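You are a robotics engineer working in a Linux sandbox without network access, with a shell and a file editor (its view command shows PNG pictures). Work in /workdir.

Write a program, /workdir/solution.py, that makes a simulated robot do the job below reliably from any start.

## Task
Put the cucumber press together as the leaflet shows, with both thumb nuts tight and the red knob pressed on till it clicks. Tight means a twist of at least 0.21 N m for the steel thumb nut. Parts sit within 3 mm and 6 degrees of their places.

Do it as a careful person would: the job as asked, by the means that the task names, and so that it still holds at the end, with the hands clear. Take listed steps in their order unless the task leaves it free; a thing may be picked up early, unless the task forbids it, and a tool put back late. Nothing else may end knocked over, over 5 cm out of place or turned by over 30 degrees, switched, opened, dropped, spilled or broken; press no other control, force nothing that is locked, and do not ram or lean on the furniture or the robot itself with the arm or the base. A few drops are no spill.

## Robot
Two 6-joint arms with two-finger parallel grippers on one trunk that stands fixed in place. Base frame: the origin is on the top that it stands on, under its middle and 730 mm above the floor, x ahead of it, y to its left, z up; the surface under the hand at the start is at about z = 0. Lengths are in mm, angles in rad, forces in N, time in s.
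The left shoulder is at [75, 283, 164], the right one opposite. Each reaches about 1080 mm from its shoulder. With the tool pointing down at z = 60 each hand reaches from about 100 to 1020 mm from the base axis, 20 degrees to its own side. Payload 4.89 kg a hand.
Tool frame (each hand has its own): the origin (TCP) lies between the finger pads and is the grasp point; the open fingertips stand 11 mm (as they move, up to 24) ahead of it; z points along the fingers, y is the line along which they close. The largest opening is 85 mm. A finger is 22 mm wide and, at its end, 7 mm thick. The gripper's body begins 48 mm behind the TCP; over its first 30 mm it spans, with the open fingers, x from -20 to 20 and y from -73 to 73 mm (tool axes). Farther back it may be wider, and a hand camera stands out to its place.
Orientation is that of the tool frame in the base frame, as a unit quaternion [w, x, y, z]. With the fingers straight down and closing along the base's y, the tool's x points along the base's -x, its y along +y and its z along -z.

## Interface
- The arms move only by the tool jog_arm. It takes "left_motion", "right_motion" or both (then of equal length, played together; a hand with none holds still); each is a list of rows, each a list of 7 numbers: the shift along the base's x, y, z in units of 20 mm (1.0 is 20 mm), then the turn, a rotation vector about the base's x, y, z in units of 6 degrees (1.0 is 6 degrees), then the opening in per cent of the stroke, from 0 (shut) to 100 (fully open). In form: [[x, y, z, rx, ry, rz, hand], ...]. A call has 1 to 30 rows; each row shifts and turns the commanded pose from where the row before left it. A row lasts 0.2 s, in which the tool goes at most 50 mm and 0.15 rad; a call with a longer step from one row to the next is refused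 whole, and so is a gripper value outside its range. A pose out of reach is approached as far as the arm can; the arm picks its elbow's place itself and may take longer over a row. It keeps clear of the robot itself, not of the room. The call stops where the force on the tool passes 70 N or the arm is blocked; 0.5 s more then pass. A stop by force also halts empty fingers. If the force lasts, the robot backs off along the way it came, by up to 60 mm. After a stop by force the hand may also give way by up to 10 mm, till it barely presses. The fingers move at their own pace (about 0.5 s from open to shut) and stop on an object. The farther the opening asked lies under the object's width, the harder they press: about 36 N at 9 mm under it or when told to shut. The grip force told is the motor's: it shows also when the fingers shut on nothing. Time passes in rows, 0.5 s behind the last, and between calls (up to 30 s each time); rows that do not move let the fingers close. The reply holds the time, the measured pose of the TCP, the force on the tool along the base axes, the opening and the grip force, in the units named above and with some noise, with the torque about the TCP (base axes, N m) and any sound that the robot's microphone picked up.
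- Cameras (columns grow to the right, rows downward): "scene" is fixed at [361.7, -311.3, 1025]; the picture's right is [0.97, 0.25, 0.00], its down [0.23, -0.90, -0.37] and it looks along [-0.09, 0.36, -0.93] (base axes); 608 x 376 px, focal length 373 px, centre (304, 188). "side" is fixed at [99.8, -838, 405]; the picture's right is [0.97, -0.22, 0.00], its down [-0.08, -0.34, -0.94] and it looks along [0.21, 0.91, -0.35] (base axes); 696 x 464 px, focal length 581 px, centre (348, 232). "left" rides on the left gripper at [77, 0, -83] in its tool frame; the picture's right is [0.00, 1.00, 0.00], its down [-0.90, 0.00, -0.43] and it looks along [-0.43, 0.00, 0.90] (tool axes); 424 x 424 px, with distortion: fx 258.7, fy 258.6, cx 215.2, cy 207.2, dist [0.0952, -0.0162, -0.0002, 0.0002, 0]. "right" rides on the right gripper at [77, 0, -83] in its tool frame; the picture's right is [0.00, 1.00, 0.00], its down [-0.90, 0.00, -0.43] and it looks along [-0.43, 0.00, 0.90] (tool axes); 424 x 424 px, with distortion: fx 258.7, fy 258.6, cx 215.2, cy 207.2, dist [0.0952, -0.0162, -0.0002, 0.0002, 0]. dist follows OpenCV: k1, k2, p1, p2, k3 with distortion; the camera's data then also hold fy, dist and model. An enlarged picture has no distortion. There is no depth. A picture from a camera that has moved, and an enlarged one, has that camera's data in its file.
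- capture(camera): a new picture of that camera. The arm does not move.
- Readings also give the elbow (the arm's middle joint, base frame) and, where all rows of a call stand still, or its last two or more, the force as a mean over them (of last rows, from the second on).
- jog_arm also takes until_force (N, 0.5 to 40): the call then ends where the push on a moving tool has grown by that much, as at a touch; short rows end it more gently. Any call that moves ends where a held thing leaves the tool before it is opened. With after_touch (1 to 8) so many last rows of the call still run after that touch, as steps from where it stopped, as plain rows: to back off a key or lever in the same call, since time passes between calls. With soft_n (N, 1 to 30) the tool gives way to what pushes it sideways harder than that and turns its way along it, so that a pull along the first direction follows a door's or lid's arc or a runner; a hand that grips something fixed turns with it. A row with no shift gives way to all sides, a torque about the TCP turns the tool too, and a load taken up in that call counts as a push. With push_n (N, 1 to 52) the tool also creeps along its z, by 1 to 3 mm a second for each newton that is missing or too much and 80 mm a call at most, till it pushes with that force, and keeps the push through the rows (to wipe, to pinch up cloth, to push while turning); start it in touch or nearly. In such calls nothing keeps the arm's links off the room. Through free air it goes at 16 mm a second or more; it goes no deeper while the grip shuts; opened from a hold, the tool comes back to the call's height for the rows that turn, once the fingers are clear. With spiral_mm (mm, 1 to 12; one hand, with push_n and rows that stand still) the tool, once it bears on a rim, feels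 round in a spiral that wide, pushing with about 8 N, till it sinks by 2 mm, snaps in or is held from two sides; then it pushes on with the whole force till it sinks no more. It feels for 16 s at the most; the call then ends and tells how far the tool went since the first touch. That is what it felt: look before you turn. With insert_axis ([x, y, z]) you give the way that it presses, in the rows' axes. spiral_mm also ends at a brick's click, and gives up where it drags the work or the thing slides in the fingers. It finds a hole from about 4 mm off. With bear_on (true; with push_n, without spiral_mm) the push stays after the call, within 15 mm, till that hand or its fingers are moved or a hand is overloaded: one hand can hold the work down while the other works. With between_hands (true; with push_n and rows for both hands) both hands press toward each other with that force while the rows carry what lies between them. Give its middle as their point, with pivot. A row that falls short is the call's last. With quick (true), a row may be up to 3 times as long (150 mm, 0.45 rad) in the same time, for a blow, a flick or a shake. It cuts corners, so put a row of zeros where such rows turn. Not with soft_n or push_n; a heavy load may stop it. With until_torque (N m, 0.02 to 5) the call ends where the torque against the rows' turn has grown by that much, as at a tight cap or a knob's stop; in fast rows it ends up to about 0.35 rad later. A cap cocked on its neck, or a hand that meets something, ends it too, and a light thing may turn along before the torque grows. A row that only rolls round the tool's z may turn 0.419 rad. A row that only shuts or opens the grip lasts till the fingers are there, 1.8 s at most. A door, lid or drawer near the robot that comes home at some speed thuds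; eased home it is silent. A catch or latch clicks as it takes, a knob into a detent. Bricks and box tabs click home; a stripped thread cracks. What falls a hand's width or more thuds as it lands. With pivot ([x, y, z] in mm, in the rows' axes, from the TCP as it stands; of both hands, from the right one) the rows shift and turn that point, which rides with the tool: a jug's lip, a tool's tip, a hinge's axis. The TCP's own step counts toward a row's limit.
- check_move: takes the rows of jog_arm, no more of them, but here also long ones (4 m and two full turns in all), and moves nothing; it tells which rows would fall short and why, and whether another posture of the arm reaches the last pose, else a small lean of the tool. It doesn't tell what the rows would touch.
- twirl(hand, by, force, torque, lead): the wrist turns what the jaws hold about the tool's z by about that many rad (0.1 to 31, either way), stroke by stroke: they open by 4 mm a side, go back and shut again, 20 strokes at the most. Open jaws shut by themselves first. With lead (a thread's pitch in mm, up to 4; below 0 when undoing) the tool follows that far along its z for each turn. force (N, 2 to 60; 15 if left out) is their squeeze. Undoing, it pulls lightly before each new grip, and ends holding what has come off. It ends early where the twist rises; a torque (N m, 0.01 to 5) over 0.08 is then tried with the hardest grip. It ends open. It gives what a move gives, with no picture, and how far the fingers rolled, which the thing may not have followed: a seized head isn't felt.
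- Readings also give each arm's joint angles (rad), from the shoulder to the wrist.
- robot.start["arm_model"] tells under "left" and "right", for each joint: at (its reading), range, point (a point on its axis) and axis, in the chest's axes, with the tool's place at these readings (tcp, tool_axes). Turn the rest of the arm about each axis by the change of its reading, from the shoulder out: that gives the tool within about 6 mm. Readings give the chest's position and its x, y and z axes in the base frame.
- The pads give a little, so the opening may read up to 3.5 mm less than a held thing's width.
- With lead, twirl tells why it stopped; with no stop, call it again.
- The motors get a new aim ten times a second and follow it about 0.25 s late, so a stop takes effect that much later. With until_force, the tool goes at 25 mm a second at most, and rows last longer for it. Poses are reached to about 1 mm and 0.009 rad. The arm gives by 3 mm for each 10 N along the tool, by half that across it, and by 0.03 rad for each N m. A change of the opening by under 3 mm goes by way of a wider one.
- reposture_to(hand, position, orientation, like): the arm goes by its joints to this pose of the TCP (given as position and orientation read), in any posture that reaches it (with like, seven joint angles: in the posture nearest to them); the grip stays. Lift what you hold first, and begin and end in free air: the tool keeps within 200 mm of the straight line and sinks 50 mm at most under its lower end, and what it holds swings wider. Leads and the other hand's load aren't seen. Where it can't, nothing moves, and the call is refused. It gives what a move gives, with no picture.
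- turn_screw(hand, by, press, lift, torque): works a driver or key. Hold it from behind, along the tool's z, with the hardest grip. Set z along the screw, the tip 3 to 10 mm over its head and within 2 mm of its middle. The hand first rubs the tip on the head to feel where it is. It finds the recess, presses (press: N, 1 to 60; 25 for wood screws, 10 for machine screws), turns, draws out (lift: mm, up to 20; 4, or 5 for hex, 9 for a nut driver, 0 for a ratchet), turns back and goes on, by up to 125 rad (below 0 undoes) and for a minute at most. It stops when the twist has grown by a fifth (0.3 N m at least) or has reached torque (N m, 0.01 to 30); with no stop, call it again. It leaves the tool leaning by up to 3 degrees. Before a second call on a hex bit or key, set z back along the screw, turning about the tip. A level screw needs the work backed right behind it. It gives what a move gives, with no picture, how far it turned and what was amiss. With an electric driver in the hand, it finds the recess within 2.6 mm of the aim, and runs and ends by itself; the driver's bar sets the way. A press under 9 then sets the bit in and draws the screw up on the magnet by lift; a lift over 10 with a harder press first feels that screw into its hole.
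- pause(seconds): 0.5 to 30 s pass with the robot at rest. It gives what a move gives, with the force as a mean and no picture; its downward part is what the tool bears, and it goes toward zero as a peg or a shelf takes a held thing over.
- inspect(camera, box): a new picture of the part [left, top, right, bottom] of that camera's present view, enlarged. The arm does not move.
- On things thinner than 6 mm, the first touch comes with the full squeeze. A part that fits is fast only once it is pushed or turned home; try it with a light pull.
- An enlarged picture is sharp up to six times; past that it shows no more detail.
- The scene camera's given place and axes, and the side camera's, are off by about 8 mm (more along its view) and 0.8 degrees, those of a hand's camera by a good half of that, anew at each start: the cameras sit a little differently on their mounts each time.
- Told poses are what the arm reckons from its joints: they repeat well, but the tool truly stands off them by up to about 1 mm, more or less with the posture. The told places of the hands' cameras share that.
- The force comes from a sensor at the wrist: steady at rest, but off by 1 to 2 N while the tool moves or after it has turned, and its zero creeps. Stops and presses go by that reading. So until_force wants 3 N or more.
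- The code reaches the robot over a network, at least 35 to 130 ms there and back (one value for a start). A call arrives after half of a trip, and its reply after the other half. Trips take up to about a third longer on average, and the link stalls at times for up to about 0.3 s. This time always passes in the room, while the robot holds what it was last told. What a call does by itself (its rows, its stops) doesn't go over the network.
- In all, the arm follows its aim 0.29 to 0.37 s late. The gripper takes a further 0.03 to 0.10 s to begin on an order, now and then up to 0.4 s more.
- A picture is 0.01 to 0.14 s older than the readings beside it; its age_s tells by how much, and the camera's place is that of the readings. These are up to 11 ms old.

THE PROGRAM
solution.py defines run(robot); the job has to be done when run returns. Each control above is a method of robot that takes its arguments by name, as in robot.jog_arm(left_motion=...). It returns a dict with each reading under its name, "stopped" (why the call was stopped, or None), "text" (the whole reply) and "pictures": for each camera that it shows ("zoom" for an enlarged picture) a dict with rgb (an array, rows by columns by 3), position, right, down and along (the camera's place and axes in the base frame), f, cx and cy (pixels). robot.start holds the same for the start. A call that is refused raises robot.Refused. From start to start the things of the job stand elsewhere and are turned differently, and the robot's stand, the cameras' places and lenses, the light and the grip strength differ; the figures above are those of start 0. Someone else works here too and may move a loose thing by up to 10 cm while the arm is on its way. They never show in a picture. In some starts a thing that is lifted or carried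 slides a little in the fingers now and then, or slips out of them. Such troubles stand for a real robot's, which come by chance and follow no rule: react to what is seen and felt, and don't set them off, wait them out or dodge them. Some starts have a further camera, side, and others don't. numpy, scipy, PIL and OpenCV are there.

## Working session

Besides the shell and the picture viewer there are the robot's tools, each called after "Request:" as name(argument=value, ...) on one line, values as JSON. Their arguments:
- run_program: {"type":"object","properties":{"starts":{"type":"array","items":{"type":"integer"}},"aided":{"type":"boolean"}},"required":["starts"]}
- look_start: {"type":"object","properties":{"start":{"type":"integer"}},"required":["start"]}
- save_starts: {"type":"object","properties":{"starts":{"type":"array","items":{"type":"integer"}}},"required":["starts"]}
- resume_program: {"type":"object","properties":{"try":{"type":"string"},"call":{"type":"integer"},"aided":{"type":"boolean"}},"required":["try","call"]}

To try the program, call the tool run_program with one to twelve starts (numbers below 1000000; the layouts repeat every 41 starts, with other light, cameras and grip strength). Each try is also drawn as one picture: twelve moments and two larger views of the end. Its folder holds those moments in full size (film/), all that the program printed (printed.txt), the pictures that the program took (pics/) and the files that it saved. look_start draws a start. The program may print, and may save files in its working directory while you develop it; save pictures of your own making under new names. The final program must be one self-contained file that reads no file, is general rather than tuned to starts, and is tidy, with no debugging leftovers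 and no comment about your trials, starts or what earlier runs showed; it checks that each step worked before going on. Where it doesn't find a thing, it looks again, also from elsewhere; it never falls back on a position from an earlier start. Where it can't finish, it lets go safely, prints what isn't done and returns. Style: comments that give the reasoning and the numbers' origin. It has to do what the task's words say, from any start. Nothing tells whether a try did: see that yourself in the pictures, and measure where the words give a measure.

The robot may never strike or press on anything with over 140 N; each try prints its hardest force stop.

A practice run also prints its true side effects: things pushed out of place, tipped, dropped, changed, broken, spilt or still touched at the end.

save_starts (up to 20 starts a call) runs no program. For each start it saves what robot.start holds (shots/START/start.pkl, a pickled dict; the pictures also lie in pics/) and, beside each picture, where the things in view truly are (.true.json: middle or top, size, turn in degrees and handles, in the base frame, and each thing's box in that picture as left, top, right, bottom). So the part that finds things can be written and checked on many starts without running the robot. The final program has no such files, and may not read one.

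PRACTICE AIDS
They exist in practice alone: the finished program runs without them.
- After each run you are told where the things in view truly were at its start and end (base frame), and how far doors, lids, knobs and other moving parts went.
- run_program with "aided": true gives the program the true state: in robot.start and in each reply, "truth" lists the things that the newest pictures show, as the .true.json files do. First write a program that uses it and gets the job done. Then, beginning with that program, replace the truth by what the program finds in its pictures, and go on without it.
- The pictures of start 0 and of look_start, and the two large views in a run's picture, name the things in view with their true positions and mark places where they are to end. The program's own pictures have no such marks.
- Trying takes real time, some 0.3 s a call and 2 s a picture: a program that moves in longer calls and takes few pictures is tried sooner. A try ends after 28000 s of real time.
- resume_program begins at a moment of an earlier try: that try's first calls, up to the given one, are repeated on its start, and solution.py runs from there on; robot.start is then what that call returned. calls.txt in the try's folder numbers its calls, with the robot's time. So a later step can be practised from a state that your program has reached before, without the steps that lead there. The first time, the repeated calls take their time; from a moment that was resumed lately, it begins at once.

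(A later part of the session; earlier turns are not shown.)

Request:
run_program(starts=[63,74,77,59,80,84,85,86], aided=true)

```text
start 63: the program ran to its end; ended at 927 s after 649 calls; force stops 0; side effects: none; picture: runs/033_start63/film.png
truly, at the start (base frame, mm): press base middle [322.0, 74.0, 76.0], turned -138.0 degrees; juice cup middle [343.0, 422.0, 13.0], turned 88.0 degrees; press shelf middle [197.0, 304.0, 15.0], turned -2.0 degrees; strainer funnel middle [137.0, 55.0, 16.0], turned -85.0 degrees; press barrel middle [119.0, 193.0, 30.0], turned -54.0 degrees; press plunger middle [336.0, -148.0, 47.0], turned 62.0 degrees; press yoke middle [200.0, 387.0, 17.0], turned -2.0 degrees; steel thumb nut middle [312.0, -60.0, 8.0], turned -162.0 degrees; steel thumb nut middle [185.0, -35.0, 8.0], turned 148.0 degrees; palm knob middle [450.0, -259.0, 13.0], turned 46.0 degrees; cucumber press leaflet middle [544.0, 24.0, 133.0], turned -88.0 degrees; strainer rest middle [315.0, 220.0, 9.0], turned -90.0 degrees
truly, at the end (base frame, mm): press base middle [322.0, 74.0, 76.0], turned -138.0 degrees; juice cup middle [322.0, 74.0, 25.0], turned -159.0 degrees; press shelf middle [323.0, 74.0, 55.0], turned -138.0 degrees; strainer funnel middle [323.0, 74.0, 58.0], turned -70.0 degrees; press barrel middle [322.0, 74.0, 98.0], turned -49.0 degrees; press plunger middle [322.0, 74.0, 121.0], turned 126.0 degrees; press yoke middle [322.0, 74.0, 134.0], turned -138.0 degrees; steel thumb nut middle [277.0, 33.0, 147.0], turned -161.0 degrees; steel thumb nut middle [367.0, 114.0, 147.0], turned 148.0 degrees; palm knob middle [322.0, 74.0, 170.0], turned 7.0 degrees; cucumber press leaflet middle [544.0, 24.0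, 133.0], turned -88.0 degrees; strainer rest middle [315.0, 220.0, 9.0], turned -90.0 degrees; bar rest middle [220.0, 342.0, 6.0], turned -10.0 degrees
truly, parts that move: window sash turns from 0 (shut) to 80 (open) degrees: 0 at the start, 0 to 0 on the way, 0 at the end
[238] Setback: the plunger has been moved.
END

start 74: the program ran to its end; ended at 1121 s after 840 calls; force stops 0; side effects: none; picture: runs/033_start74/film.png
truly, at the start (base frame, mm): press base middle [372.0, -76.0, 76.0], turned -155.0 degrees; juice cup middle [237.0, 80.0, 13.0], turned 45.0 degrees; press shelf middle [413.0, 162.0, 15.0], turned -9.0 degrees; strainer funnel middle [174.0, -84.0, 16.0], turned -159.0 degrees; press barrel middle [128.0, -224.0, 30.0], turned 41.0 degrees; press plunger middle [423.0, -221.0, 47.0], turned -7.0 degrees; press yoke middle [426.0, 244.0, 17.0], turned -9.0 degrees; steel thumb nut middle [346.0, -349.0, 8.0], turned 98.0 degrees; steel thumb nut middle [441.0, -293.0, 8.0], turned 177.0 degrees; palm knob middle [358.0, -421.0, 13.0], turned 89.0 degrees; cucumber press leaflet middle [606.0, -161.0, 133.0], turned -85.0 degrees; bar rest middle [419.0, 199.0, 6.0], turned -9.0 degrees; cell cap middle [465.0, -565.0, 13.0], turned -90.0 degrees; strainer rest middle [365.0, 70.0, 9.0], turned -90.0 degrees; cell cap middle [390.0, -565.0, 13.0], turned -90.0 degrees; round cell middle [320.0, -565.0, 25.0], turned -90.0 degrees
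truly, at the end (base frame, mm): press base middle [372.0, -77.0, 76.0], turned -156.0 degrees; juice cup middle [372.0, -76.0, 25.0], turned 49.0 degrees; press shelf middle [372.0, -77.0, 55.0], turned -156.0 degrees; strainer funnel middle [372.0, -76.0, 58.0], turned -125.0 degrees; press barrel middle [372.0, -76.0, 98.0], turned -150.0 degrees; press plunger middle [373.0, -76.0, 121.0], turned 26.0 degrees; press yoke middle [373.0, -77.0, 134.0], turned 23.0 degrees; steel thumb nut middle [317.0, -101.0, 147.0], turned 78.0 degrees; steel thumb nut middle [427.0, -53.0, 147.0], turned 87.0 degrees; palm knob middle [373.0, -76.0, 170.0], turned -88.0 degrees; strainer rest middle [365.0, 70.0, 9.0], turned -90.0 degrees; cucumber press leaflet middle [606.0, -161.0, 133.0], turned -85.0 degrees; bar rest middle [419.0, 199.0, 6.0], turned -9.0 degrees
[211] Setback: the barrel has been moved.
[273] Setback: the barrel was not found within reach.
[398] Setback: the barrel has to be stood up and gripped anew.
END

start 77: the program ran to its end; ended at 908 s after 632 calls; force stops 0; side effects: none; picture: runs/033_start77/film.png
truly, at the start (base frame, mm): press base middle [152.0, -50.0, 76.0], turned -81.0 degrees; juice cup middle [182.0, 137.0, 13.0], turned 118.0 degrees; press shelf middle [363.0, 277.0, 15.0], turned 31.0 degrees; strainer funnel middle [415.0, 74.0, 16.0], turned -158.0 degrees; press barrel middle [280.0, -126.0, 30.0], turned 120.0 degrees; press plunger middle [454.0, -30.0, 47.0], turned -77.0 degrees; press yoke middle [320.0, 348.0, 17.0], turned 31.0 degrees; steel thumb nut middle [312.0, 19.0, 8.0], turned 43.0 degrees; steel thumb nut middle [164.0, -263.0, 8.0], turned -65.0 degrees; palm knob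 middle [426.0, -145.0, 13.0], turned 113.0 degrees; cucumber press leaflet middle [623.0, -37.0, 133.0], turned -90.0 degrees; bar rest middle [343.0, 310.0, 6.0], turned 31.0 degrees; strainer rest middle [365.0, 170.0, 9.0], turned -90.0 degrees
truly, at the end (base frame, mm): press base middle [151.0, -50.0, 76.0], turned -81.0 degrees; juice cup middle [151.0, -50.0, 25.0], turned 132.0 degrees; press shelf middle [151.0, -50.0, 55.0], turned 99.0 degrees; strainer funnel middle [151.0, -49.0, 58.0], turned 157.0 degrees; press barrel middle [151.0, -49.0, 98.0], turned 134.0 degrees; press plunger middle [151.0, -49.0, 121.0], turned 9.0 degrees; press yoke middle [151.0, -50.0, 134.0], turned 99.0 degrees; steel thumb nut middle [142.0, 9.0, 147.0], turned 23.0 degrees; steel thumb nut middle [161.0, -109.0, 147.0], turned 86.0 degrees; palm knob middle [151.0, -49.0, 171.0], turned 37.0 degrees; strainer rest middle [365.0, 170.0, 9.0], turned -90.0 degrees
END

start 59: the program ran to its end; ended at 1022 s after 834 calls; force stops 0; side effects: none; picture: runs/033_start59/film.png
truly, at the start (base frame, mm): press base middle [254.0, -112.0, 76.0], turned -165.0 degrees; juice cup middle [114.0, 16.0, 13.0], turned 114.0 degrees; press shelf middle [135.0, 149.0, 15.0], turned -15.0 degrees; strainer funnel middle [342.0, 18.0, 16.0], turned 169.0 degrees; press barrel middle [77.0, -181.0, 30.0], turned 52.0 degrees; press plunger middle [200.0, -335.0, 47.0], turned 67.0 degrees; press yoke middle [157.0, 229.0, 17.0], turned -15.0 degrees; steel thumb nut middle [278.0, -367.0, 8.0], turned 12.0 degrees; steel thumb nut middle [219.0, -440.0, 8.0], turned 102.0 degrees; palm knob middle [338.0, -251.0, 13.0], turned -105.0 degrees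; cell cap middle [365.0, -565.0, 13.0], turned -90.0 degrees; cucumber press leaflet middle [500.0, -128.0, 133.0], turned -89.0 degrees; cell cap middle [290.0, -565.0, 13.0], turned -90.0 degrees; round cell middle [220.0, -565.0, 25.0], turned -90.0 degrees; gear cover middle [280.0, -655.0, 17.0], turned -180.0 degrees; cover rest middle [280.0, -655.0, 6.0], turned 0.0 degrees
truly, at the end (base frame, mm): press base middle [254.0, -113.0, 76.0], turned -166.0 degrees; juice cup middle [255.0, -113.0, 25.0], turned 2.0 degrees; press shelf middle [255.0, -113.0, 55.0], turned 14.0 degrees; strainer funnel middle [255.0, -113.0, 58.0], turned -153.0 degrees; press barrel middle [255.0, -114.0, 98.0], turned 71.0 degrees; press plunger middle [255.0, -113.0, 121.0], turned -144.0 degrees; press yoke middle [254.0, -113.0, 134.0], turned 14.0 degrees; steel thumb nut middle [196.0, -127.0, 147.0], turned -62.0 degrees; steel thumb nut middle [312.0, -99.0, 147.0], turned -94.0 degrees; palm knob middle [255.0, -113.0, 171.0], turned -81.0 degrees; cucumber press leaflet middle [500.0, -128.0, 133.0], turned -89.0 degrees; strainer rest middle [265.0, 70.0, 9.0], turned -90.0 degrees; bar rest middle [145.0, 186.0, 6.0], turned -15.0 degrees
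truly, parts that move: second left window handle turns from 0 (shut) to 90 (open) degrees: 0 at the start, 0 to 0 on the way, 0 at the end
END

start 80: the program ran to its end; ended at 882 s after 610 calls; force stops 0; side effects: none; picture: runs/033_start80/film.png
truly, at the start (base frame, mm): press base middle [160.0, -95.0, 76.0], turned 69.0 degrees; juice cup middle [184.0, 147.0, 13.0], turned 13.0 degrees; press shelf middle [367.0, 196.0, 15.0], turned 1.0 degrees; strainer funnel middle [399.0, -40.0, 16.0], turned -5.0 degrees; press barrel middle [376.0, -305.0, 30.0], turned -58.0 degrees; press plunger middle [443.0, -200.0, 47.0], turned -76.0 degrees; press yoke middle [365.0, 279.0, 17.0], turned 1.0 degrees; steel thumb nut middle [376.0, -148.0, 8.0], turned -33.0 degrees; steel thumb nut middle [427.0, -443.0, 8.0], turned 31.0 degrees; palm knob middle [348.0, -467.0, 13.0], turned 153.0 degrees; cucumber press leaflet middle [617.0, -53.0, 133.0], turned -92.0 degrees; cell cap middle [465.0, -565.0, 13.0], turned -90.0 degrees; strainer rest middle [365.0, 70.0, 9.0], turned -90.0 degrees; cell cap middle [390.0, -565.0, 13.0], turned -90.0 degrees; bar rest middle [366.0, 234.0, 6.0], turned 1.0 degrees; round cell middle [320.0, -565.0, 25.0], turned -90.0 degrees
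truly, at the end (base frame, mm): press base middle [160.0, -95.0, 76.0], turned 68.0 degrees; juice cup middle [160.0, -95.0, 25.0], turned -19.0 degrees; press shelf middle [160.0, -95.0, 55.0], turned 68.0 degrees; strainer funnel middle [161.0, -94.0, 58.0], turned -36.0 degrees; press barrel middle [161.0, -94.0, 98.0], turned -58.0 degrees; press plunger middle [161.0, -94.0, 121.0], turned -89.0 degrees; press yoke middle [161.0, -95.0, 134.0], turned -112.0 degrees; steel thumb nut middle [137.0, -151.0, 147.0], turned -113.0 degrees; steel thumb nut middle [182.0, -39.0, 147.0], turned 167.0 degrees; palm knob middle [161.0, -94.0, 170.0], turned -59.0 degrees; strainer rest middle [365.0, 70.0, 9.0], turned -90.0 degrees
END

start 84: the program ran to its end; ended at 861 s after 592 calls; force stops 0; side effects: none; picture: runs/033_start84/film.png
truly, at the start (base frame, mm): press base middle [371.0, -49.0, 76.0], turned -151.0 degrees; juice cup middle [288.0, 113.0, 13.0], turned -80.0 degrees; press shelf middle [349.0, 229.0, 15.0], turned -15.0 degrees; strainer funnel middle [189.0, 60.0, 16.0], turned 59.0 degrees; press barrel middle [345.0, -195.0, 30.0], turned -8.0 degrees; press plunger middle [500.0, -339.0, 47.0], turned -177.0 degrees; press yoke middle [370.0, 309.0, 17.0], turned -15.0 degrees; steel thumb nut middle [184.0, -147.0, 8.0], turned -153.0 degrees; steel thumb nut middle [466.0, -187.0, 8.0], turned -40.0 degrees; palm knob middle [248.0, -284.0, 13.0], turned -43.0 degrees; cucumber press leaflet middle [608.0, -21.0, 133.0], turned -89.0 degrees; bar rest middle [359.0, 265.0, 6.0], turned -15.0 degrees; strainer rest middle [365.0, 120.0, 9.0], turned -90.0 degrees; cell cap middle [465.0, -515.0, 13.0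], turned -90.0 degrees; cell cap middle [390.0, -515.0, 13.0], turned -90.0 degrees
truly, at the end (base frame, mm): press base middle [370.0, -49.0, 76.0], turned -152.0 degrees; juice cup middle [369.0, -49.0, 25.0], turned -28.0 degrees; press shelf middle [370.0, -48.0, 55.0], turned -152.0 degrees; strainer funnel middle [370.0, -49.0, 58.0], turned 96.0 degrees; press barrel middle [370.0, -49.0, 98.0], turned -5.0 degrees; press plunger middle [370.0, -49.0, 121.0], turned 166.0 degrees; press yoke middle [371.0, -49.0, 134.0], turned -152.0 degrees; steel thumb nut middle [317.0, -77.0, 147.0], turned -140.0 degrees; steel thumb nut middle [423.0, -21.0, 147.0], turned -24.0 degrees; palm knob middle [371.0, -50.0, 171.0], turned 5.0 degrees; cucumber press leaflet middle [608.0, -21.0, 133.0], turned -89.0 degrees; strainer rest middle [365.0, 120.0, 9.0], turned -90.0 degrees; bar rest middle [359.0, 265.0, 6.0], turned -15.0 degrees
END

start 85: the program ran to its end; ended at 982 s after 737 calls; force stops 0; side effects: none; picture: runs/033_start85/film.png
truly, at the start (base frame, mm): press base middle [252.0, 1.0, 76.0], turned 68.0 degrees; juice cup middle [81.0, 157.0, 13.0], turned -33.0 degrees; press shelf middle [376.0, 270.0, 15.0], turned -17.0 degrees; strainer funnel middle [416.0, 72.0, 16.0], turned -96.0 degrees; press barrel middle [407.0, -146.0, 30.0], turned 136.0 degrees; press plunger middle [136.0, -182.0, 47.0], turned 71.0 degrees; press yoke middle [401.0, 349.0, 17.0], turned -17.0 degrees; steel thumb nut middle [423.0, -60.0, 8.0], turned 128.0 degrees; steel thumb nut middle [332.0, -345.0, 8.0], turned -119.0 degrees; palm knob middle [482.0, -304.0, 13.0], turned 56.0 degrees; cucumber press leaflet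 middle [605.0, -26.0, 133.0], turned -87.0 degrees; strainer rest middle [365.0, 170.0, 9.0], turned -90.0 degrees; bar rest middle [387.0, 306.0, 6.0], turned -17.0 degrees; cell cap middle [465.0, -465.0, 13.0], turned -90.0 degrees; cell cap middle [390.0, -465.0, 13.0], turned -90.0 degrees
truly, at the end (base frame, mm): press base middle [251.0, 1.0, 76.0], turned 67.0 degrees; juice cup middle [251.0, 1.0, 25.0], turned -74.0 degrees; press shelf middle [251.0, 2.0, 55.0], turned -113.0 degrees; strainer funnel middle [251.0, 2.0, 58.0], turned -128.0 degrees; press barrel middle [251.0, 3.0, 98.0], turned 130.0 degrees; press plunger middle [251.0, 2.0, 121.0], turned 28.0 degrees; press yoke middle [251.0, 2.0, 134.0], turned 67.0 degrees; steel thumb nut middle [275.0, 56.0, 147.0], turned -10.0 degrees; steel thumb nut middle [228.0, -54.0, 147.0], turned 159.0 degrees; palm knob middle [251.0, 2.0, 170.0], turned -18.0 degrees; strainer rest middle [365.0, 170.0, 9.0], turned -90.0 degrees; cucumber press leaflet middle [605.0, -26.0, 133.0], turned -87.0 degrees; bar rest middle [388.0, 306.0, 6.0], turned -17.0 degrees
[133] Setback: the shelf slipped out of the hand.
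[385] Setback: the yoke had to be pushed home.
[550] Setback: the thumb nut slipped out of the hand.
END

start 86: the program ran to its end; ended at 935 s after 673 calls; force stops 0; side effects: none; picture: runs/033_start86/film.png
truly, at the start (base frame, mm): press base middle [271.0, -161.0, 76.0], turned 9.0 degrees; juice cup middle [125.0, 119.0, 13.0], turned 139.0 degrees; press shelf middle [324.0, 151.0, 15.0], turned 0.0 degrees; strainer funnel middle [197.0, -37.0, 16.0], turned -147.0 degrees; press barrel middle [272.0, -481.0, 30.0], turned 117.0 degrees; press plunger middle [426.0, -279.0, 47.0], turned 24.0 degrees; press yoke middle [324.0, 234.0, 17.0], turned 0.0 degrees; steel thumb nut middle [337.0, -38.0, 8.0], turned -52.0 degrees; steel thumb nut middle [397.0, -400.0, 8.0], turned -157.0 degrees; palm knob middle [223.0, -301.0, 13.0], turned 179.0 degrees; cucumber press leaflet middle [568.0, 21.0, 133.0], turned -105.0 degrees; gear cover middle [380.0, -655.0, 17.0], turned -180.0 degrees; cover rest middle [380.0, -655.0, 6.0], turned 0.0 degrees; gear case middle [323.0, -900.0, 22.0], turned -90.0 degrees; round cell middle [320.0, -565.0, 25.0], turned -90.0 degrees; cell cap middle [390.0, -565.0, 13.0], turned -90.0 degrees
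truly, at the end (base frame, mm): press base middle [269.0, -160.0, 76.0], turned 8.0 degrees; juice cup middle [269.0, -160.0, 25.0], turned 127.0 degrees; press shelf middle [270.0, -160.0, 55.0], turned 8.0 degrees; strainer funnel middle [270.0, -160.0, 58.0], turned -115.0 degrees; press barrel middle [270.0, -159.0, 98.0], turned 180.0 degrees; press plunger middle [270.0, -160.0, 121.0], turned 50.0 degrees; press yoke middle [269.0, -160.0, 134.0], turned 8.0 degrees; steel thumb nut middle [210.0, -168.0, 147.0], turned -52.0 degrees; steel thumb nut middle [328.0, -152.0, 147.0], turned 112.0 degrees; palm knob middle [270.0, -160.0, 170.0], turned -153.0 degrees; strainer rest middle [365.0, 70.0, 9.0], turned -90.0 degrees; cucumber press leaflet middle [568.0, 21.0, 133.0], turned -105.0 degrees
[228] Setback: the barrel has to be stood up and gripped anew.
END
```

```bash
cd /workdir; cp -r dev/src dev/src_v6; cat dev/wrap.py; cat dev/L; for r in runs/033_*; do echo $r; grep -h -E "TWIST|ARM" $r/log.txt $r/printed.txt 2>/dev/null| cut -c1-200; done; ls runs/033_start85
```

```text
# ======== dev wrapper
import pickle,time,traceback,sys
np.set_printoptions(precision=2,suppress=True,linewidth=250)
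_L=open('log.txt','w');_S={'n':0,'t':0,'truth':{},'fits':[],'views':{}}
def log(*a): _print(*a,file=_L,flush=True)
_print=print
def print(*a):
    _print('[%d]'%_S['n'],*a);log('PRINT',*a);_S['t']+=1
    if _S['t']>=globals().get('_MAXP',99): raise SystemError('dev abort')
class _Robot:
    def __init__(s,r): s.r=r;s.start=r.start;s.Refused=r.Refused
    def __getattr__(s,name):
        def f(**k):
            _S['n']+=1
            try: o=getattr(s.r,name)(**k)
            except Exception as e: log(_S['n'],name,'REFUSED',e);raise
            extra=[l for l in o['text'].split('\n') if not l.startswith(("hardest","stops so",'left_','right_','chest','time','left joints','right joints','head pan'))]
            if 'leant' in o['text']: _print('[%d] ARM'%_S['n'],[l for l in extra if 'leant' in l][0][4:])
            h=k.get('hand') or k.get('camera') or ('left' if 'left_motion' in k else 'right' if 'right_motion' in k else _S.get('h','right'));_S['h']=h
            who='<'.join(f.name for f in traceback.extract_stack()[-2:-8:-1] if f.name not in('call','follow','run','fit_part','g','_run','<module>','<genexpr>'))[:44]
            if name=='check_move':
                if 'fall short' in o['text']: log(_S['n'],'check',h[0],who,o['text'][:260].replace('\n',' '))
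            elif name in('inspect','capture'): _S['truth'][_S['n']]=o.get('truth');_S['pic']=_S['n']
            elif 'quiet' in _S: _S['quiet'].append(round(o[h+'_moment'][2]*100))
            else: log(_S['n'],'%.0fs'%o['time'],name[:5],h[0],who,'n%d'%len(k.get(h+'_motion',[])),o[h+'_position'],'F',o[h+'_contact_force'],'M',o[h+'_moment'],'w',o[h+'_width'],o[h+'_grasp_force'],'ey%.0f'%o['left_elbow'][1],' '.join(extra).replace("the force on the tool changed by as much as was asked; the commanded pose now lies on the row's line, as far along as the tool got",'TOUCH')[:400])
            return o
        return f
_vi=View.__init__
def _vinit(s,picture,camera):
    _vi(s,picture,camera);s.n=_S.get('pic');_S['views'][s.n]=({k:v for k,v in picture.items() if k!='rgb'},_S['h'],s.clear)
View.__init__=_vinit
_fit=fit;_best=best_fit
def _ename(edges):
    for k,v in globals().items():
        if isinstance(v,Part) and any(e.edges[0][0] is edges[0][0] for e in [v,*v.lies]): return k
    return 'PIN' if edges[0][0] is PIN[0][0] else 'STUDS'
def _logfit(who,views,edges,guess,freedom,fr,q):
    d=inv(guess)@fr;T=_S['truth'].get(views[-1].n);e='';nm=_ename(edges)
    if T:
        key={'STRAINER':'funnel','PIN':'plunger','STUDS':'press base','BASE':'press base'}.get(nm,nm.lower())
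        T=[t for t in T if t['name'].endswith(key)]
        if T: t=min(T,key=lambda t:norm(fr[:2,3]-t['centre'][:2]));hh={'PIN':94,'STUDS':153,'BASE':153}.get(nm) or globals()[nm].height;e='ERR %s tilt %s/%.1f'%((apply(fr,(0,0,hh/2))-t['centre']).round(1),t['tilt'],np.degrees(tilt_of(fr)))
    log('   FIT',who,nm,[v.n for v in views],'q%.2f'%q,fr[:3,3].round(1),'d',d[:3,3].round(1),np.degrees(turn_of(d)).round(1),e)
    _S['fits'].append(dict(who=who,name=nm,views=[v.n for v in views],guess=guess,frame=fr,q=q,mount=views[0].camera.mount,freedom=freedom,edges=edges))
def fit(views,edges,guess,freedom,*a,**k):
    fr,q=_fit(views,edges,guess,freedom,*a,**k);who=sys._getframe(1).f_code.co_name
    if who not in('recognise','search','best_fit','<listcomp>'): _logfit(who,views,edges,guess,freedom,fr,q)
    return fr,q
def best_fit(views,edges,guesses,freedom):
    fr,q=_best(views,edges,guesses,freedom);_logfit(sys._getframe(1).f_code.co_name,views,edges,guesses[0],freedom,fr,q);return fr,q
_cal=Camera.calibrate
def _calib(s,*a):
    r=_cal(s,*a);log('   MOUNT',s.mount[:3,3],np.degrees(turn_of(s.mount)),'miss',r);return r
Camera.calibrate=_calib
_tw=Job.twist
def twist(s,arm):
    _S['quiet']=[];r=_tw(s,arm);log('   TWIST %.2f'%r,_S.pop('quiet'));return r
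Job.twist=twist
_search=search
def search(views,part,*a):
    t=time.process_time();r=_search(views,part,*a);log('   SEARCH',part.name,[v.n for v in views],[f[:3,3].round() for f in r[:4]],'%.1fs'%(time.process_time()-t));return r
_rec=recognise
def recognise(views,lies,near):
    r=_rec(views,lies,near);P=lies[0].part;key={'strainer':'funnel'}.get(P.name,P.name.split()[-1]);T=_S['truth'].get(views[0].n) or []
    t=min(T,key=lambda t:norm(near[:2,3]-t['centre'][:2])-30*t['name'].endswith(key)) if T else None
    s='' if not t else 'TRUE %s %s tilt %s'%(t['name'],t['centre'],t.get('tilt'))
    if r:
        f=r[1]@r[0].pose;E=[*r[0].edges,*r[0].details];s='tilt %.0f q%.2f %s '%(np.degrees(tilt_of(f)),_fit(views,E,r[1],(.1,.1,.1,0,0,0),(1.5,))[1],apply(f,(0,0,P.height/2)).round(1))+s
    log('   RECOG',P.name,[v.n for v in views],near[:2,3].round(),'' if r else 'NONE',s)
    _S.setdefault('recs',[]).append(dict(name=P.name,n=len(lies),views=[v.n for v in views],near=near,mount=views[0].camera.mount,true=t))
    if r: _S['fits'].append(dict(who='recog',name=_ename(E),views=[v.n for v in views],frame=r[1],q=0,mount=views[0].camera.mount,edges=E))
    return r
_new=newcomers
def newcomers(a,b):
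    r=_new(a,b)
    if r: log('   NEW',[f[:2,3].round() for f in r])
    return r
_grab=Job.grab
def grab(s,arm,part,frame,tool):
    log('   GRASP',part.name,arm.name,'lean %.2f roll %.2f'%(np.arcsin(tool[2,0]),wrap(yaw_of(tool)-arm.posture(tool).swing)));return _grab(s,arm,part,frame,tool)
Job.grab=grab
_run=run
def run(robot):
    t=time.time()
    try: _run(_Robot(robot));_print('END')
    except Exception: log(traceback.format_exc());_print(traceback.format_exc()[-200:] if 'dev abort' not in traceback.format_exc()[-30:] else 'abort')
    finally:
        _S['views']={k:(p,h,np.packbits(c),c.shape) for k,(p,h,c) in _S['views'].items()}
        pickle.dump(_S,open('rec.pkl','wb'));log('real %.0f s, cpu %.0f'%(time.time()-t,time.process_time()))
#!/bin/bash
# usage: L run from to
awk -v a=${2:-0} -v b=${3:-99999} '{if($1 ~ /^[0-9]+$/) n=$1; if(n>=a&&n<=b) print}' /workdir/runs/$1/log.txt | sed 's/jog_a //; s/ ey[0-9]*//; s/stopped in row//; s/(right hand)://; s/(left hand)://; s/, /,/g; s/  */ /g' | cut -c1-${4:-210}
runs/033_start59
   TWIST 0.34 [-2, 0, -1, 27, 19, 17, 14, 25, 33, 42, -1]
   TWIST 0.28 [-3, 0, 7, 18, 12, 17, 29, 38, -1]
runs/033_start63
   TWIST 0.42 [2, 3, 4, 40, 48, 48, 3]
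   TWIST 0.37 [2, 2, 1, 31, 27, 19, 19, 12, 5, 1, 4, 30, 41, 46, 2]
runs/033_start74
   TWIST 0.32 [-3, -2, -2, 16, 13, 8, 8, -4, 20, 29, 39, -3]
   TWIST 0.31 [-4, -4, -5, 7, 18, 28, 36, -3]
runs/033_start77
   TWIST 0.36 [-6, -4, 6, 31, 34, 32, -4]
   TWIST 0.31 [-3, -6, -10, 3, 2, -1, 17, 25, 35, -5]
runs/033_start80
   TWIST 0.29 [2, 5, -6, 15, 7, 17, 25, 35, 39, 3]
   TWIST 0.30 [0, 2, 0, 7, 17, 27, 32, 35, 2]
runs/033_start84
   TWIST 0.31 [-2, -2, 0, 44, 45, -2]
   TWIST 0.28 [-2, -2, 1, 39, 42, -3]
runs/033_start85
   TWIST 0.31 [0, 0, -8, 15, 14, 23, 33, 36, -1]
   TWIST 0.44 [1, -1, 4, 38, 43, 47, -1]
runs/033_start86
   TWIST 0.35 [-2, -3, -19, 2, 25, 33, 38, -3]
   TWIST 0.30 [-2, -3, -4, 22, 14, 30, 38, -3]
calls.txt
film
film.png
log.txt
pics
printed.txt
rec.pkl
solution.py
```

```bash
cd /workdir; sed -n 225,320p dev/src/e_job.py; cat dev/src/d_arm.py
```

```text
        taken = np.where(self.on_plate(points), points[..., 2] < CUP.seat, taken)
        solid = (abs(apply(inv(self.base), points)) < PRESS).all(-1)
        for place in self.tall:
            solid |= (abs(points - place) < ROD).all(-1)
        return (taken * likely + 3 * solid).sum(1) @ (1, 0.2, 0.07)

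    def grasps(self, arm, part, frame, close=None):
        """Tool poses in which an arm may grip a part where it lies, with their costs, the best first."""
        options = []
        for cost, tool in grips(part, frame):
            cost += max(self.strain(arm, tool), arm.strain(raised(tool, 50)))
            cost += 15 * sum(apart(tool, other) < 15 and abs(tool[:3, 1] @ other[:3, 1]) > 0.98 for other in self.blocked)
            if cost < 100:
                cost += self.risk(tool, part.width + 16, close) + 0.1 * abs(wrap(yaw_of(tool) - yaw_of(arm.aim)))
                options.append((cost, tool))
        return sorted(options, key=lambda option: option[0])

    def examine(self, lies, near):
        """Look at a supposed part. Returns how it lies, that lie's pose, an arm and its grip on it; else None."""
        part, frame, arms, best, least = lies[0].part, near, list(self.arms), None, np.inf
        while True:
            # An arm grips only what its own camera has seen. The other looks too if it may do clearly better.
            hopes = [(*option, arm) for arm in arms for option in self.grasps(arm, part, frame)[:1]]
            hope, tool, arm = min(hopes, key=lambda option: option[0], default=(np.inf, None, None))
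            found = hope + 3 < least and self.locate(arm, lies, near, yaw_of(tool))
            if not found:
                return best
            lie, near, close = found
            frame = near @ lie.pose
            arms.remove(arm)
            for cost, tool in self.grasps(arm, part, frame, close):
                if cost < least and arm.can_follow(arm.route(tool, CRUISE)):
                    best, least = (lie, near, arm, tool), cost

    def pick(self, lies, trail=None):
        """Find a part that lies in one of these ways and lift it; returns the arm that holds it."""
        part = lies[0].part
        found = next(filter(None, (self.examine(lies, near) for near in self.suspects(part, trail))), None)
        if not found:
            raise Setback(f'the {part.name} was not found within reach')
        lie, frame, arm, tool = found
        body, above = apply(frame, lie.body), raised(tool, overlap(part, frame @ lie.pose, tool) + 12)
        self.use(arm)
        arm.opening = part.width + 16
        if not arm.travel(above):
            raise Setback(f'the {part.name} is out of reach')
        seen, share = fit([arm.close_up(body)], lie.edges, frame, (10, 10, 0, 0, 0, 0.2 * lie.oblong))
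        if share < 0.35 or apart(seen, frame) > 3 + 5 * tilt_of(tool @ DOWN):
            raise Setback(f'the {part.name} has been moved')
        if part.bar and lie.tilt:
            self.topple(arm, body)
            raise Setback(f'the {part.name} had to be laid flat first')
        self.grab(arm, part, frame @ lie.pose, tool)
        for view in self.overview + self.first:
            view.hide(body)
        # A part that lies against an arm's foot would catch on it as it rises, so it is first drawn clear.
        gap = min((point * (1, 1, 0) for either in self.arms for point in body - either.shoulder), key=norm)
        if norm(gap) < 95:
            arm.move(pose(gap * (110 / norm(gap) - 1) + (0, 0, 3)) @ arm.aim, 5)
        arm.move(raised(arm.aim, (above - tool)[2, 3]), 10)
        return arm

    def topple(self, arm, body):
        """Push over a bar that stands on its edge under the open fingers, toward the side with more room."""
        tool = raised(arm.aim, body[:, 2].max() - 8 - apply(arm.aim, finger(arm.opening, 1))[:, 2].min())
        # The finger starts 20 mm from the bar, which tips once its top has gone 10 mm.
        pushed = min((tool @ pose((0, y, 0)) for y in (-35, 35)), key=lambda end: self.risk(end, arm.opening))
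        if arm.move(tool, 4, until_force=6):
            arm.move(pushed, 4, until_force=6)

    def grab(self, arm, part, frame, tool):
        """Lower the open fingers round a part and shut them."""
        if not (arm.move(raised(tool, 5), 4, until_force=6) and arm.move(tool, 2, until_force=6)):
            if arm.tool[2, 3] > tool[2, 3] + 4:
                self.blocked.append(tool)
                raise Setback(f'the fingers met something beside the {part.name}')
            arm.move(raised(arm.aim, 1.5))
        arm.open_to(part.width + 4)
        grip = inv(arm.tool) @ frame
        arm.open_to(0)
        if abs(arm.read('width') - part.width) > 4:
            arm.open_to(part.width + 16)
            raise Setback(f'the {part.name} is not between the fingers')
        arm.grip = squared(grip)
        # Here its pose is known, so this close-up shows by how much such a fit is off.
        frame = arm.held
        seen, _ = fit([arm.close_up(apply(frame, part.body))], part.close_edges, frame, play(part), (2, 1.2, 0.8))
        arm.part, self.bias = part, inv(frame) @ seen

    def gauge(self, arm, pitches=(0, -0.06, 0.06, -0.12, 0.12, -0.2, 0.2)):
        """Measure anew how the held part sits in the fingers. False if it does not show at any of these pitches."""
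        part, frame = arm.part, arm.held
        # It may have slid down to the fingertips; a round part also up, by a centimetre.
        deepest = part.tips if part.bar else part.tips - 10
        least, most = np.array([deepest, part.height]) + fingertip(part.width) - arm.grip[2, 3]
        view = arm.close_up(apply(frame, np.concatenate([part.body, part.body - (0, 0, most)])), held=True)
# -------------------------------------------------------------------- arms

DOWN = np.diag([-1.0, 1.0, -1.0, 1.0])      # the tool pointing down at heading 0
LENS = np.array([[0, -0.903, -0.43, 77], [1, 0, 0, 0], [0, -0.43, 0.903, -83], [0, 0, 0, 1]])   # in the tool frame
CRUISE = 225.0      # a TCP height at which the fingers clear the finished press, 183 mm high
ALOFT = 295.0       # one at which they clear the leaflet too, 265 mm high
ELBOW_ROOM = 490.0  # the y up to which an elbow keeps off the wall on the left


class Setback(Exception):
    """A step did not go as meant."""


def fingertip(width):
    """How far the fingertips stand ahead of the TCP: they swing on links 57.5 mm long."""
    return np.sqrt(57.5 ** 2 - (width / 2 - 5.5) ** 2) - 33


def finger(width, side, margin=0.0):
    """Points that outline a finger and its links, in the tool frame."""
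    tip, half = fingertip(width), width / 2
    levels = ((11, half + 7, tip), (11, half + 14, tip - 10), (14, half + 20, tip - 37), (20, 73, -48))
    return np.concatenate([grid((-x - margin, 0, x + margin), (side * half, side * (y + margin)), (z,))
                           for x, y, z in levels])


def hand(width, margin):
    """Points on the fingers, the camera, the plug opposite it, the gripper's body and the wrist."""
    ys = (-12 - margin, 12 + margin)
    body = [(38 + margin, z) for z in (-100, -125, -150)] + [(55 + margin, z) for z in (-190, -240, -290)]
    return np.concatenate([finger(width, -1, margin), finger(width, 1, margin), rings(*body)[::4],
                           grid((62, 80, 95 + margin), ys, (-80, -115)), grid((-55 - margin,), ys, (-86, -125))])


def line(start, goal, step):
    """Poses along a straight way, at most `step` mm and just under a row's 0.15 rad apart."""
    count = int(max(norm((goal - start)[:3, 3]) / step, norm(turn_of(goal @ inv(start))) / 0.145)) + 1
    return [blend(start, goal, share) for share in np.arange(1, count + 1) / count]


def helix(start, by, sink=0.0):
    """Poses along a roll about the tool's axis, at most 0.4 rad apart; a positive roll tightens."""
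    shares = np.linspace(0, 1, int(abs(by) / 0.4) + 2)[1:]
    return [start @ upright((0, 0, share * sink), share * by) for share in shares]


class Posture(NamedTuple):
    wrist: np.ndarray   # level offset of the wrist from the shoulder
    swing: float        # heading of the arm's plane
    span: float         # from the shoulder to the forearm's end
    leftmost: float     # y of the elbow or of the forearm's end
    end: np.ndarray     # place of the forearm's end


class Arm:
    def __init__(self, robot, name, readings):
        self.robot, self.name, self.readings = robot, name, readings
        self.side = 1 if name == 'left' else -1
        self.shoulder = np.add(robot.start['arm_model'][name]['point'][0], robot.start['chest position'])
        self.camera = Camera()
        self.outmost = np.pi    # how far it may swing out to its own side
        self.aim = self.tool    # the commanded pose, from which rows count
        self.opening = 85.0     # of the fingers while they are empty
        self.clicked = False    # whether a click has been heard since this was last reset
        self.part = None        # what it holds
        self.grip = None        # that part's pose in the tool frame

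    def call(self, control, **arguments):
        try:
            reply = getattr(self.robot, control)(**arguments)
        except self.robot.Refused as refusal:
            raise Setback(f'the robot refused a call ({refusal})') from refusal
        self.readings.update(reply)
        self.clicked |= any(sound in reply['text'].partition('heard')[2] for sound in ('snap', 'click'))
        return reply

    def read(self, what):
        return np.array(self.readings[f'{self.name}_{what}'])

    @property
    def tool(self):
        return pose(self.read('position'), Rotation.from_quat(np.roll(self.read('orientation'), -1)).as_rotvec())

    @property
    def held(self):
        return self.tool @ self.grip

    def posture(self, tool):
        """How the arm stands for a pose. Its links are 425 and 392 mm long; its wrist, 242 mm behind
        the TCP, is set off by 134 mm to the side and by 100 mm across the tool."""
        wrist = apply(tool, (0, 0, -242)) - self.shoulder
        swing = np.arctan2(wrist[1], wrist[0]) + self.side * np.arcsin(134 / max(norm(wrist[:2]), 134))
        lean = np.arctan2(tool[:3, 2] @ heading(swing), -tool[2, 2])
        out, up = wrist @ heading(swing) - 100 * np.cos(lean), wrist[2] - 100 * np.sin(lean)
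        span = np.hypot(out, up)
        rise = np.arctan2(up, out) + np.arccos(min((425 ** 2 + span ** 2 - 392 ** 2) / (850 * span), 1))
        leftmost = self.shoulder[1] + max(425 * np.cos(rise) * np.sin(swing), out * np.sin(swing))
        return Posture(wrist * (1, 1, 0), swing, span, leftmost, self.shoulder + out * heading(swing) + (0, 0, up))

    def links(self, tool):
        """Points on the axes from the forearm's end to the wrist. The housings reach 60 mm from them."""
        posture = self.posture(tool)
        corner = posture.end - 134 * self.side * heading(posture.swing + np.pi / 2)
        return np.concatenate([np.linspace(corner, end, 4) for end in (posture.end, apply(tool, (0, 0, -242)))])

    def strain(self, tool):
        """How awkward a pose is: under 1 it is easy, from 100 on it is ruled out."""
        wrist, swing, span, leftmost, (_, _, lowest) = self.posture(tool)
        near, roll = norm(wrist), abs(wrap(yaw_of(tool) - swing))
        # Stretched, folded up, rolled to the wrist's stop at 3.05 rad, or sweeping over the things.
        if span > 808 or near < 215 or roll > 2.9 or lowest < 130 or self.side * swing > self.outmost + 0.01:
            return 100.0
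        # The cost grows toward those limits. The right arm has no wall beside it, so it wins a tie.
        return (max(span - 770, 0) / 20 + max(270 - near, 0) / 20 + max(roll - 2.5, 0) + 0.03 * roll
                + max(170 - lowest, 0) / 20 + max(leftmost - ELBOW_ROOM, 0) / 4 + 0.2 * (self.side > 0))

    def rows(self, frames):
        rows, last = [], self.aim
        for frame in frames:
            shift, turn = (frame - last)[:3, 3] / 20, np.degrees(turn_of(frame @ inv(last))) / 6
            rows.append([*shift.tolist(), *turn.tolist(), 0 if self.part else self.opening / 0.85])
            last = frame
        return rows

    def can_follow(self, frames):
        sparse = [frames[index] for index in np.unique(np.linspace(0, len(frames) - 1, 30, dtype=int))]
        return 'fall short' not in self.call('check_move', **{self.name + '_motion': self.rows(sparse)})['text']

    def follow(self, frames, **options):
        """Pass through the poses, a row for each. False if the arm was stopped on the way."""
        for first in range(0, len(frames), 30):
            start, chunk = self.aim, frames[first:first + 30]
            reply = self.call('jog_arm', **{self.name + '_motion': self.rows(chunk)}, **options)
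            self.aim = chunk[-1]
            if "row's line" in reply['text']:
                # A touch leaves the command on its line, as far along as the tool got.
                way = (self.aim - start)[:3, 3]
                self.aim = blend(start, self.aim, np.clip((self.tool - start)[:3, 3] @ way / (way @ way + 1e-6), 0, 1))
            elif reply['stopped'] or 'out of reach' in reply['text']:
                self.aim = self.tool
            if self.part and self.read('width') < self.part.width / 2:
                name, self.part = self.part.name, None
                raise Setback(f'the {name} slipped out of the hand')
            if reply['stopped'] or norm((self.aim - chunk[-1])[:3, 3]) > 5:
                return False
        return True

    def move(self, goal, step=25, **options):
        return self.follow(line(self.aim, goal, step), **options)

    def open_to(self, width):
        self.opening = float(np.clip(width, 0, 85))
        self.call('jog_arm', **{self.name + '_motion': [[0] * 6 + [self.opening / 0.85]]})

    def mind(self, places):
        """Keep the shoulder off tall things. Its housing juts 210 mm inward, 62 mm to either side at their height."""
        offsets = [(place - self.shoulder)[:2] for place in places]
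        self.outmost = min([np.arctan2(self.side * y, x) + np.arccos(62 / max(np.hypot(x, y), 62))
                            for x, y in offsets if np.hypot(x, y) < 220], default=np.pi)

    def within_reach(self, tool):
        """The pose, drawn toward the shoulder, away from it or round it as far as the arm needs."""
        for _ in range(4):
            out, swing, span, leftmost, _ = self.posture(tool)
            # A hand that comes close to its shoulder sends the elbow back, toward the wall.
            cramped = max(250 - norm(out), 1.3 * (leftmost - ELBOW_ROOM) * (swing < 0), 0)
            turn = upright((0, 0, 0), self.side * min(self.outmost - self.side * swing, 0))
            tool = pose(apply(turn, out) * (1 + (cramped - max(span - 800, 0)) / norm(out)) - out) @ tool
        return tool

    def route(self, goal, height, via=()):
        """Up to `height`, across and down to the goal, without the wrist passing its stop."""
        ends = [self.within_reach(raised(end, max(height - end[2, 3], 0))) for end in (self.aim, goal)]
        rolls = [wrap(yaw_of(end) - self.posture(end).swing) for end in ends]
        leans = [turn_of(upright((0, 0, 0), -yaw_of(end)) @ end @ DOWN) for end in ends]
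        corners = np.array([ends[0][:3, 3], *via, ends[1][:3, 3]])
        across = []
        for share in np.linspace(0, 1, 201):
            place = [np.interp(share, np.linspace(0, 1, len(corners)), axis) for axis in corners.T]
            lean = pose(turn=leans[0] + share * (leans[1] - leans[0])) @ DOWN
            frame = upright(place, yaw_of(across[-1] if across else ends[0])) @ lean
            yaw = self.posture(self.within_reach(frame)).swing + rolls[0] + share * (rolls[1] - rolls[0])
            across.append(self.within_reach(upright(place, yaw) @ lean))
        pace = 30 if self.part else 40
        frames = line(self.aim, ends[0], pace)
        for frame in across:
            if norm((frame - frames[-1])[:3, 3]) > pace - 5 or norm(turn_of(frame @ inv(frames[-1]))) > 0.11:
                frames += line(frames[-1], frame, 45)
        return frames + line(frames[-1], ends[1], pace) + line(ends[1], goal, pace)

    def way(self, goal, height):
        """A route to a pose that the arm can follow, straight or by the middle of the table; else None."""
        middle = np.array((400, (self.aim[1, 3] + goal[1, 3]) / 4, max(height, min(self.aim[2, 3], goal[2, 3]))))
        options = [(height, []), (height, [middle])]
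        if not self.part:
            # Where the other arm is overhead, an empty hand may duck.
            options.append((CRUISE, np.minimum([self.aim[:3, 3], middle], (np.inf, np.inf, ALOFT - 20))))
        return next(filter(self.can_follow, (self.route(goal, *option) for option in options)), None)

    def travel(self, goal, height=CRUISE):
        """Go to a pose over the top of everything. False, with nothing moved, if there is no way."""
        frames = self.way(goal, height)
        if not frames:
            return False
        # A row at rest lets the arm settle, so that a picture agrees with the readings.
        if not self.follow(frames + [goal]):
            raise Setback(f'the {self.name} arm met something on its way')
        # Stops leave the command a little off where it is thought to be. The readings show
        # that, but they also wander by half a millimetre, so they count only in part.
        self.aim = blend(goal, self.tool, 0.4)
        return True

    def park(self):
        """Up high and turned inward, where neither it nor its shoulder is in the other arm's way."""
        goal = upright(self.shoulder + (60, -290 * self.side, 530), -self.side) @ DOWN
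        if norm((goal - self.tool)[:3, 3]) > 20 and not self.travel(goal, ALOFT):
            raise Setback(f'the {self.name} arm cannot get out of the way')

    def picture(self, box, held=False):
        """An enlarged picture, without the fingers; without the held part too, unless it is of that."""
        reply = self.call('inspect', camera=self.name, box=[int(side) for side in box])
        view = View(reply['pictures']['zoom'], self.camera)
        for side in (-1, 1):
            view.hide(apply(self.tool, finger(self.read('width'), side)))
        if self.part and not held:
            view.hide(apply(self.held, self.part.body))
        return view

    def pixels(self, tool, points):
        """Where points show in the camera's whole picture, to a few pixels."""
        local = apply(inv(tool @ LENS @ self.camera.mount), points)
        flat = local[:, :2] / np.maximum(local[:, 2:], 1)
        return (215, 207) + 259 * flat * (1 + 0.08 * np.minimum((flat ** 2).sum(1, keepdims=True), 2))

    def close_up(self, points, held=False):
        """An enlarged picture of these points."""
        pixels = np.clip(self.pixels(self.tool, points), 0, 424)
        half = np.clip(np.ptp(pixels, axis=0).max() / 2 + 18, 36, 212)
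        middle = np.clip((pixels.min(0) + pixels.max(0)) / 2, half, 424 - half)
        return self.picture([*(middle - half), *(middle + half)], held)
```

```bash
cd /workdir; dev/L 033_start85 350 400 200
```

```text
350 493s r move<insert<place n5 [252.7,2.4,174.1] F [-0.1,-0.2,-2.1] M [0.04,0.03,-0.02] w 34.1 35.2 2 TOUCH
 FIT gauge YOKE [351] q0.94 [252.8 2.5 153.3] d [ 0.2 -0.3 0.4] [0.1 0.1 0.2] ERR [-0.2 0.5 1.3] tilt 0/0.2
352 496s r move<insert<place n3 [252.6,2.2,178.8] F [0.1,-0.1,-0.9] M [0.02,0.01,0.0] w 34.1 35.1 
 FIT gauge YOKE [353] q0.96 [252.4 2.2 157.8] d [ 0.1 -0.1 0.3] [ 0. -0. 0.2] ERR [-0.6 0.2 0.8] tilt 0/0.1
354 498s r move<insert<place n1 [252.6,2.3,178.4] F [-0.1,0.0,-1.2] M [0.01,-0.01,0.01] w 34.1 35.1 
355 500s r move<insert<place n7 [252.7,2.3,160.1] F [0.5,0.4,-0.7] M [-0.05,0.07,0.01] w 34.1 34.9 
356 502s r move<insert<place n6 [252.3,2.5,154.3] F [-1.5,-1.6,5.2] M [-0.12,0.03,-0.03] w 34.1 34.9 
 FIT gauge YOKE [357] q0.80 [252.4 2.8 133.1] d [ 0.4 -0.2 0.1] [0.1 0.3 0.3] ERR [0.4 0.8 0.1] tilt 0/0.4
358 505s r open_to<let_go<place<persist n1 [252.3,2.5,154.2] F [0.2,0.3,-0.2] M [-0.05,0.02,0.0] w 46.8 0.0 
359 506s r move<let_go<place n2 [252.3,2.0,175.1] F [0.5,-0.1,-0.8] M [0.0,0.07,-0.02] w 46.8 0.1 
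361 508s r travel<look_over<seated n5 [240.3,-28.8,225.0] F [0.0,0.3,-0.2] M [-0.04,0.0,-0.02] w 85.2 0.1 
364 510s r travel<look_over<seated n7 [281.8,73.1,224.8] F [0.6,-0.3,-0.5] M [0.03,0.08,-0.03] w 85.2 0.1 
 FIT seated YOKE [362,365] q0.84 [252.3 2.9 132.1] d [0.9 0.2 3.1] [0.1 0.1 0. ] ERR [ 0.3 0.9 -0.9] tilt 0/0.1
367 514s r travel<reach_over<push_home n7 [252.4,2.7,177.8] F [0.1,0.0,0.2] M [0.02,0.02,-0.01] w 50.4 0.1 
 GRASP yoke right lean 0.00 roll 0.33
368 515s r move<grab<grab<push_home n4 [252.3,2.8,162.5] F [-0.2,0.4,0.4] M [-0.08,-0.02,-0.03] w 50.4 0.0 
369 517s r move<grab<grab<push_home n3 [252.2,2.8,157.5] F [0.0,-0.4,-1.1] M [0.06,0.0,0.01] w 50.4 0.1 
370 518s r open_to<grab<grab<push_home n1 [252.2,2.7,157.4] F [0.2,-0.6,-1.3] M [0.09,0.01,0.02] w 38.4 0.0 
371 519s r open_to<grab<grab<push_home n1 [252.2,2.7,157.4] F [-0.4,-0.9,-0.9] M [0.08,-0.01,0.01] w 34.1 34.8 
 FIT grab YOKE [372] q0.83 [252.5 3.1 132.4] d [ 0.3 -0.2 0.2] [ 0. -0.2 0.2] ERR [ 0.5 1.1 -0.6] tilt 0/0.2
 FIT gauge YOKE [373] q0.81 [252.7 3.3 132.2] d [ 0.2 -0. -0.2] [ 0. -0. 0.] ERR [ 0.7 1.3 -0.8] tilt 0/0.2
374 521s r move<insert<push_home n1 [252.2,2.7,157.4] F [-0.3,-0.4,0.1] M [0.03,0.0,0.0] w 34.1 35.0 
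375 522s r move<insert<push_home n1 [252.2,2.7,157.4] F [-0.3,0.0,0.0] M [-0.02,0.0,0.01] w 34.1 34.8 
376 524s r move<insert<push_home n4 [252.1,2.7,157.3] F [-0.7,-0.9,0.5] M [0.08,-0.06,0.01] w 34.1 35.3 4 TOUCH
 FIT gauge YOKE [377] q0.78 [252.6 3.5 132. ] d [ 0.3 -0.1 -0.3] [ 0. -0. 0.1] ERR [ 0.6 1.4 -1. ] tilt 0/0.4
378 526s r move<insert<push_home n3 [252.2,2.4,162.0] F [0.6,0.6,-1.3] M [-0.07,0.07,-0.03] w 34.1 35.1 
 FIT gauge YOKE [379] q0.81 [252.4 2.9 135.8] d [-0. 0.1 -1.1] [-0. -0.9 0.1] ERR [ 0.4 0.8 -1.2] tilt 0/1.1
380 529s r move<insert<push_home n1 [252.3,2.5,161.6] F [-0.1,0.1,-0.8] M [0.04,-0.05,0.0] w 34.1 34.3 
381 529s r move<insert<push_home n1 [252.2,2.5,161.6] F [0.2,0.5,-1.3] M [-0.01,-0.01,-0.01] w 34.1 34.7 
382 532s r move<insert<push_home n7 [252.3,2.7,153.9] F [-1.0,-2.1,2.0] M [0.25,-0.09,0.02] w 34.1 34.2 
 FIT gauge YOKE [383] q0.74 [252.6 3.4 128.6] d [0.4 0.1 0.9] [-0. 1. 0.1] ERR [ 0.6 1.4 -0.4] tilt 0/0.2
384 534s r open_to<let_go<push_home<persist n1 [252.4,2.7,152.5] F [-0.2,-0.5,0.7] M [0.06,-0.02,0.03] w 45.6 0.0 
385 535s r move<let_go<push_home n2 [252.4,2.6,172.0] F [0.2,-0.5,-0.3] M [0.07,0.03,0.0] w 45.6 0.1 
PRINT Setback: the yoke had to be pushed home.
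387 537s r withdraw<persist n3 [252.2,2.4,224.6] F [-0.1,0.1,-0.3] M [-0.01,-0.01,-0.01] w 45.6 0.0 
389 538s r withdraw<persist n3 [252.2,2.3,294.6] F [-0.3,-0.4,-0.4] M [0.04,-0.02,0.01] w 45.6 0.0 
391 545s r travel<survey<persist n27 [299.7,-270.1,410.4] F [-1.0,3.7,2.2] M [-0.66,-0.44,-0.02] w 85.2 0.0 
395 552s r travel<survey<persist n30 [260.0,-19.6,410.0] F [-0.2,-0.8,-0.5] M [0.12,0.02,0.01] w 85.2 0.0 
399 556s r travel<survey<persist n12 [259.3,270.5,410.0] F [-0.2,-0.7,-0.7] M [0.11,0.0,0.01] w 85.2 0.2 
```

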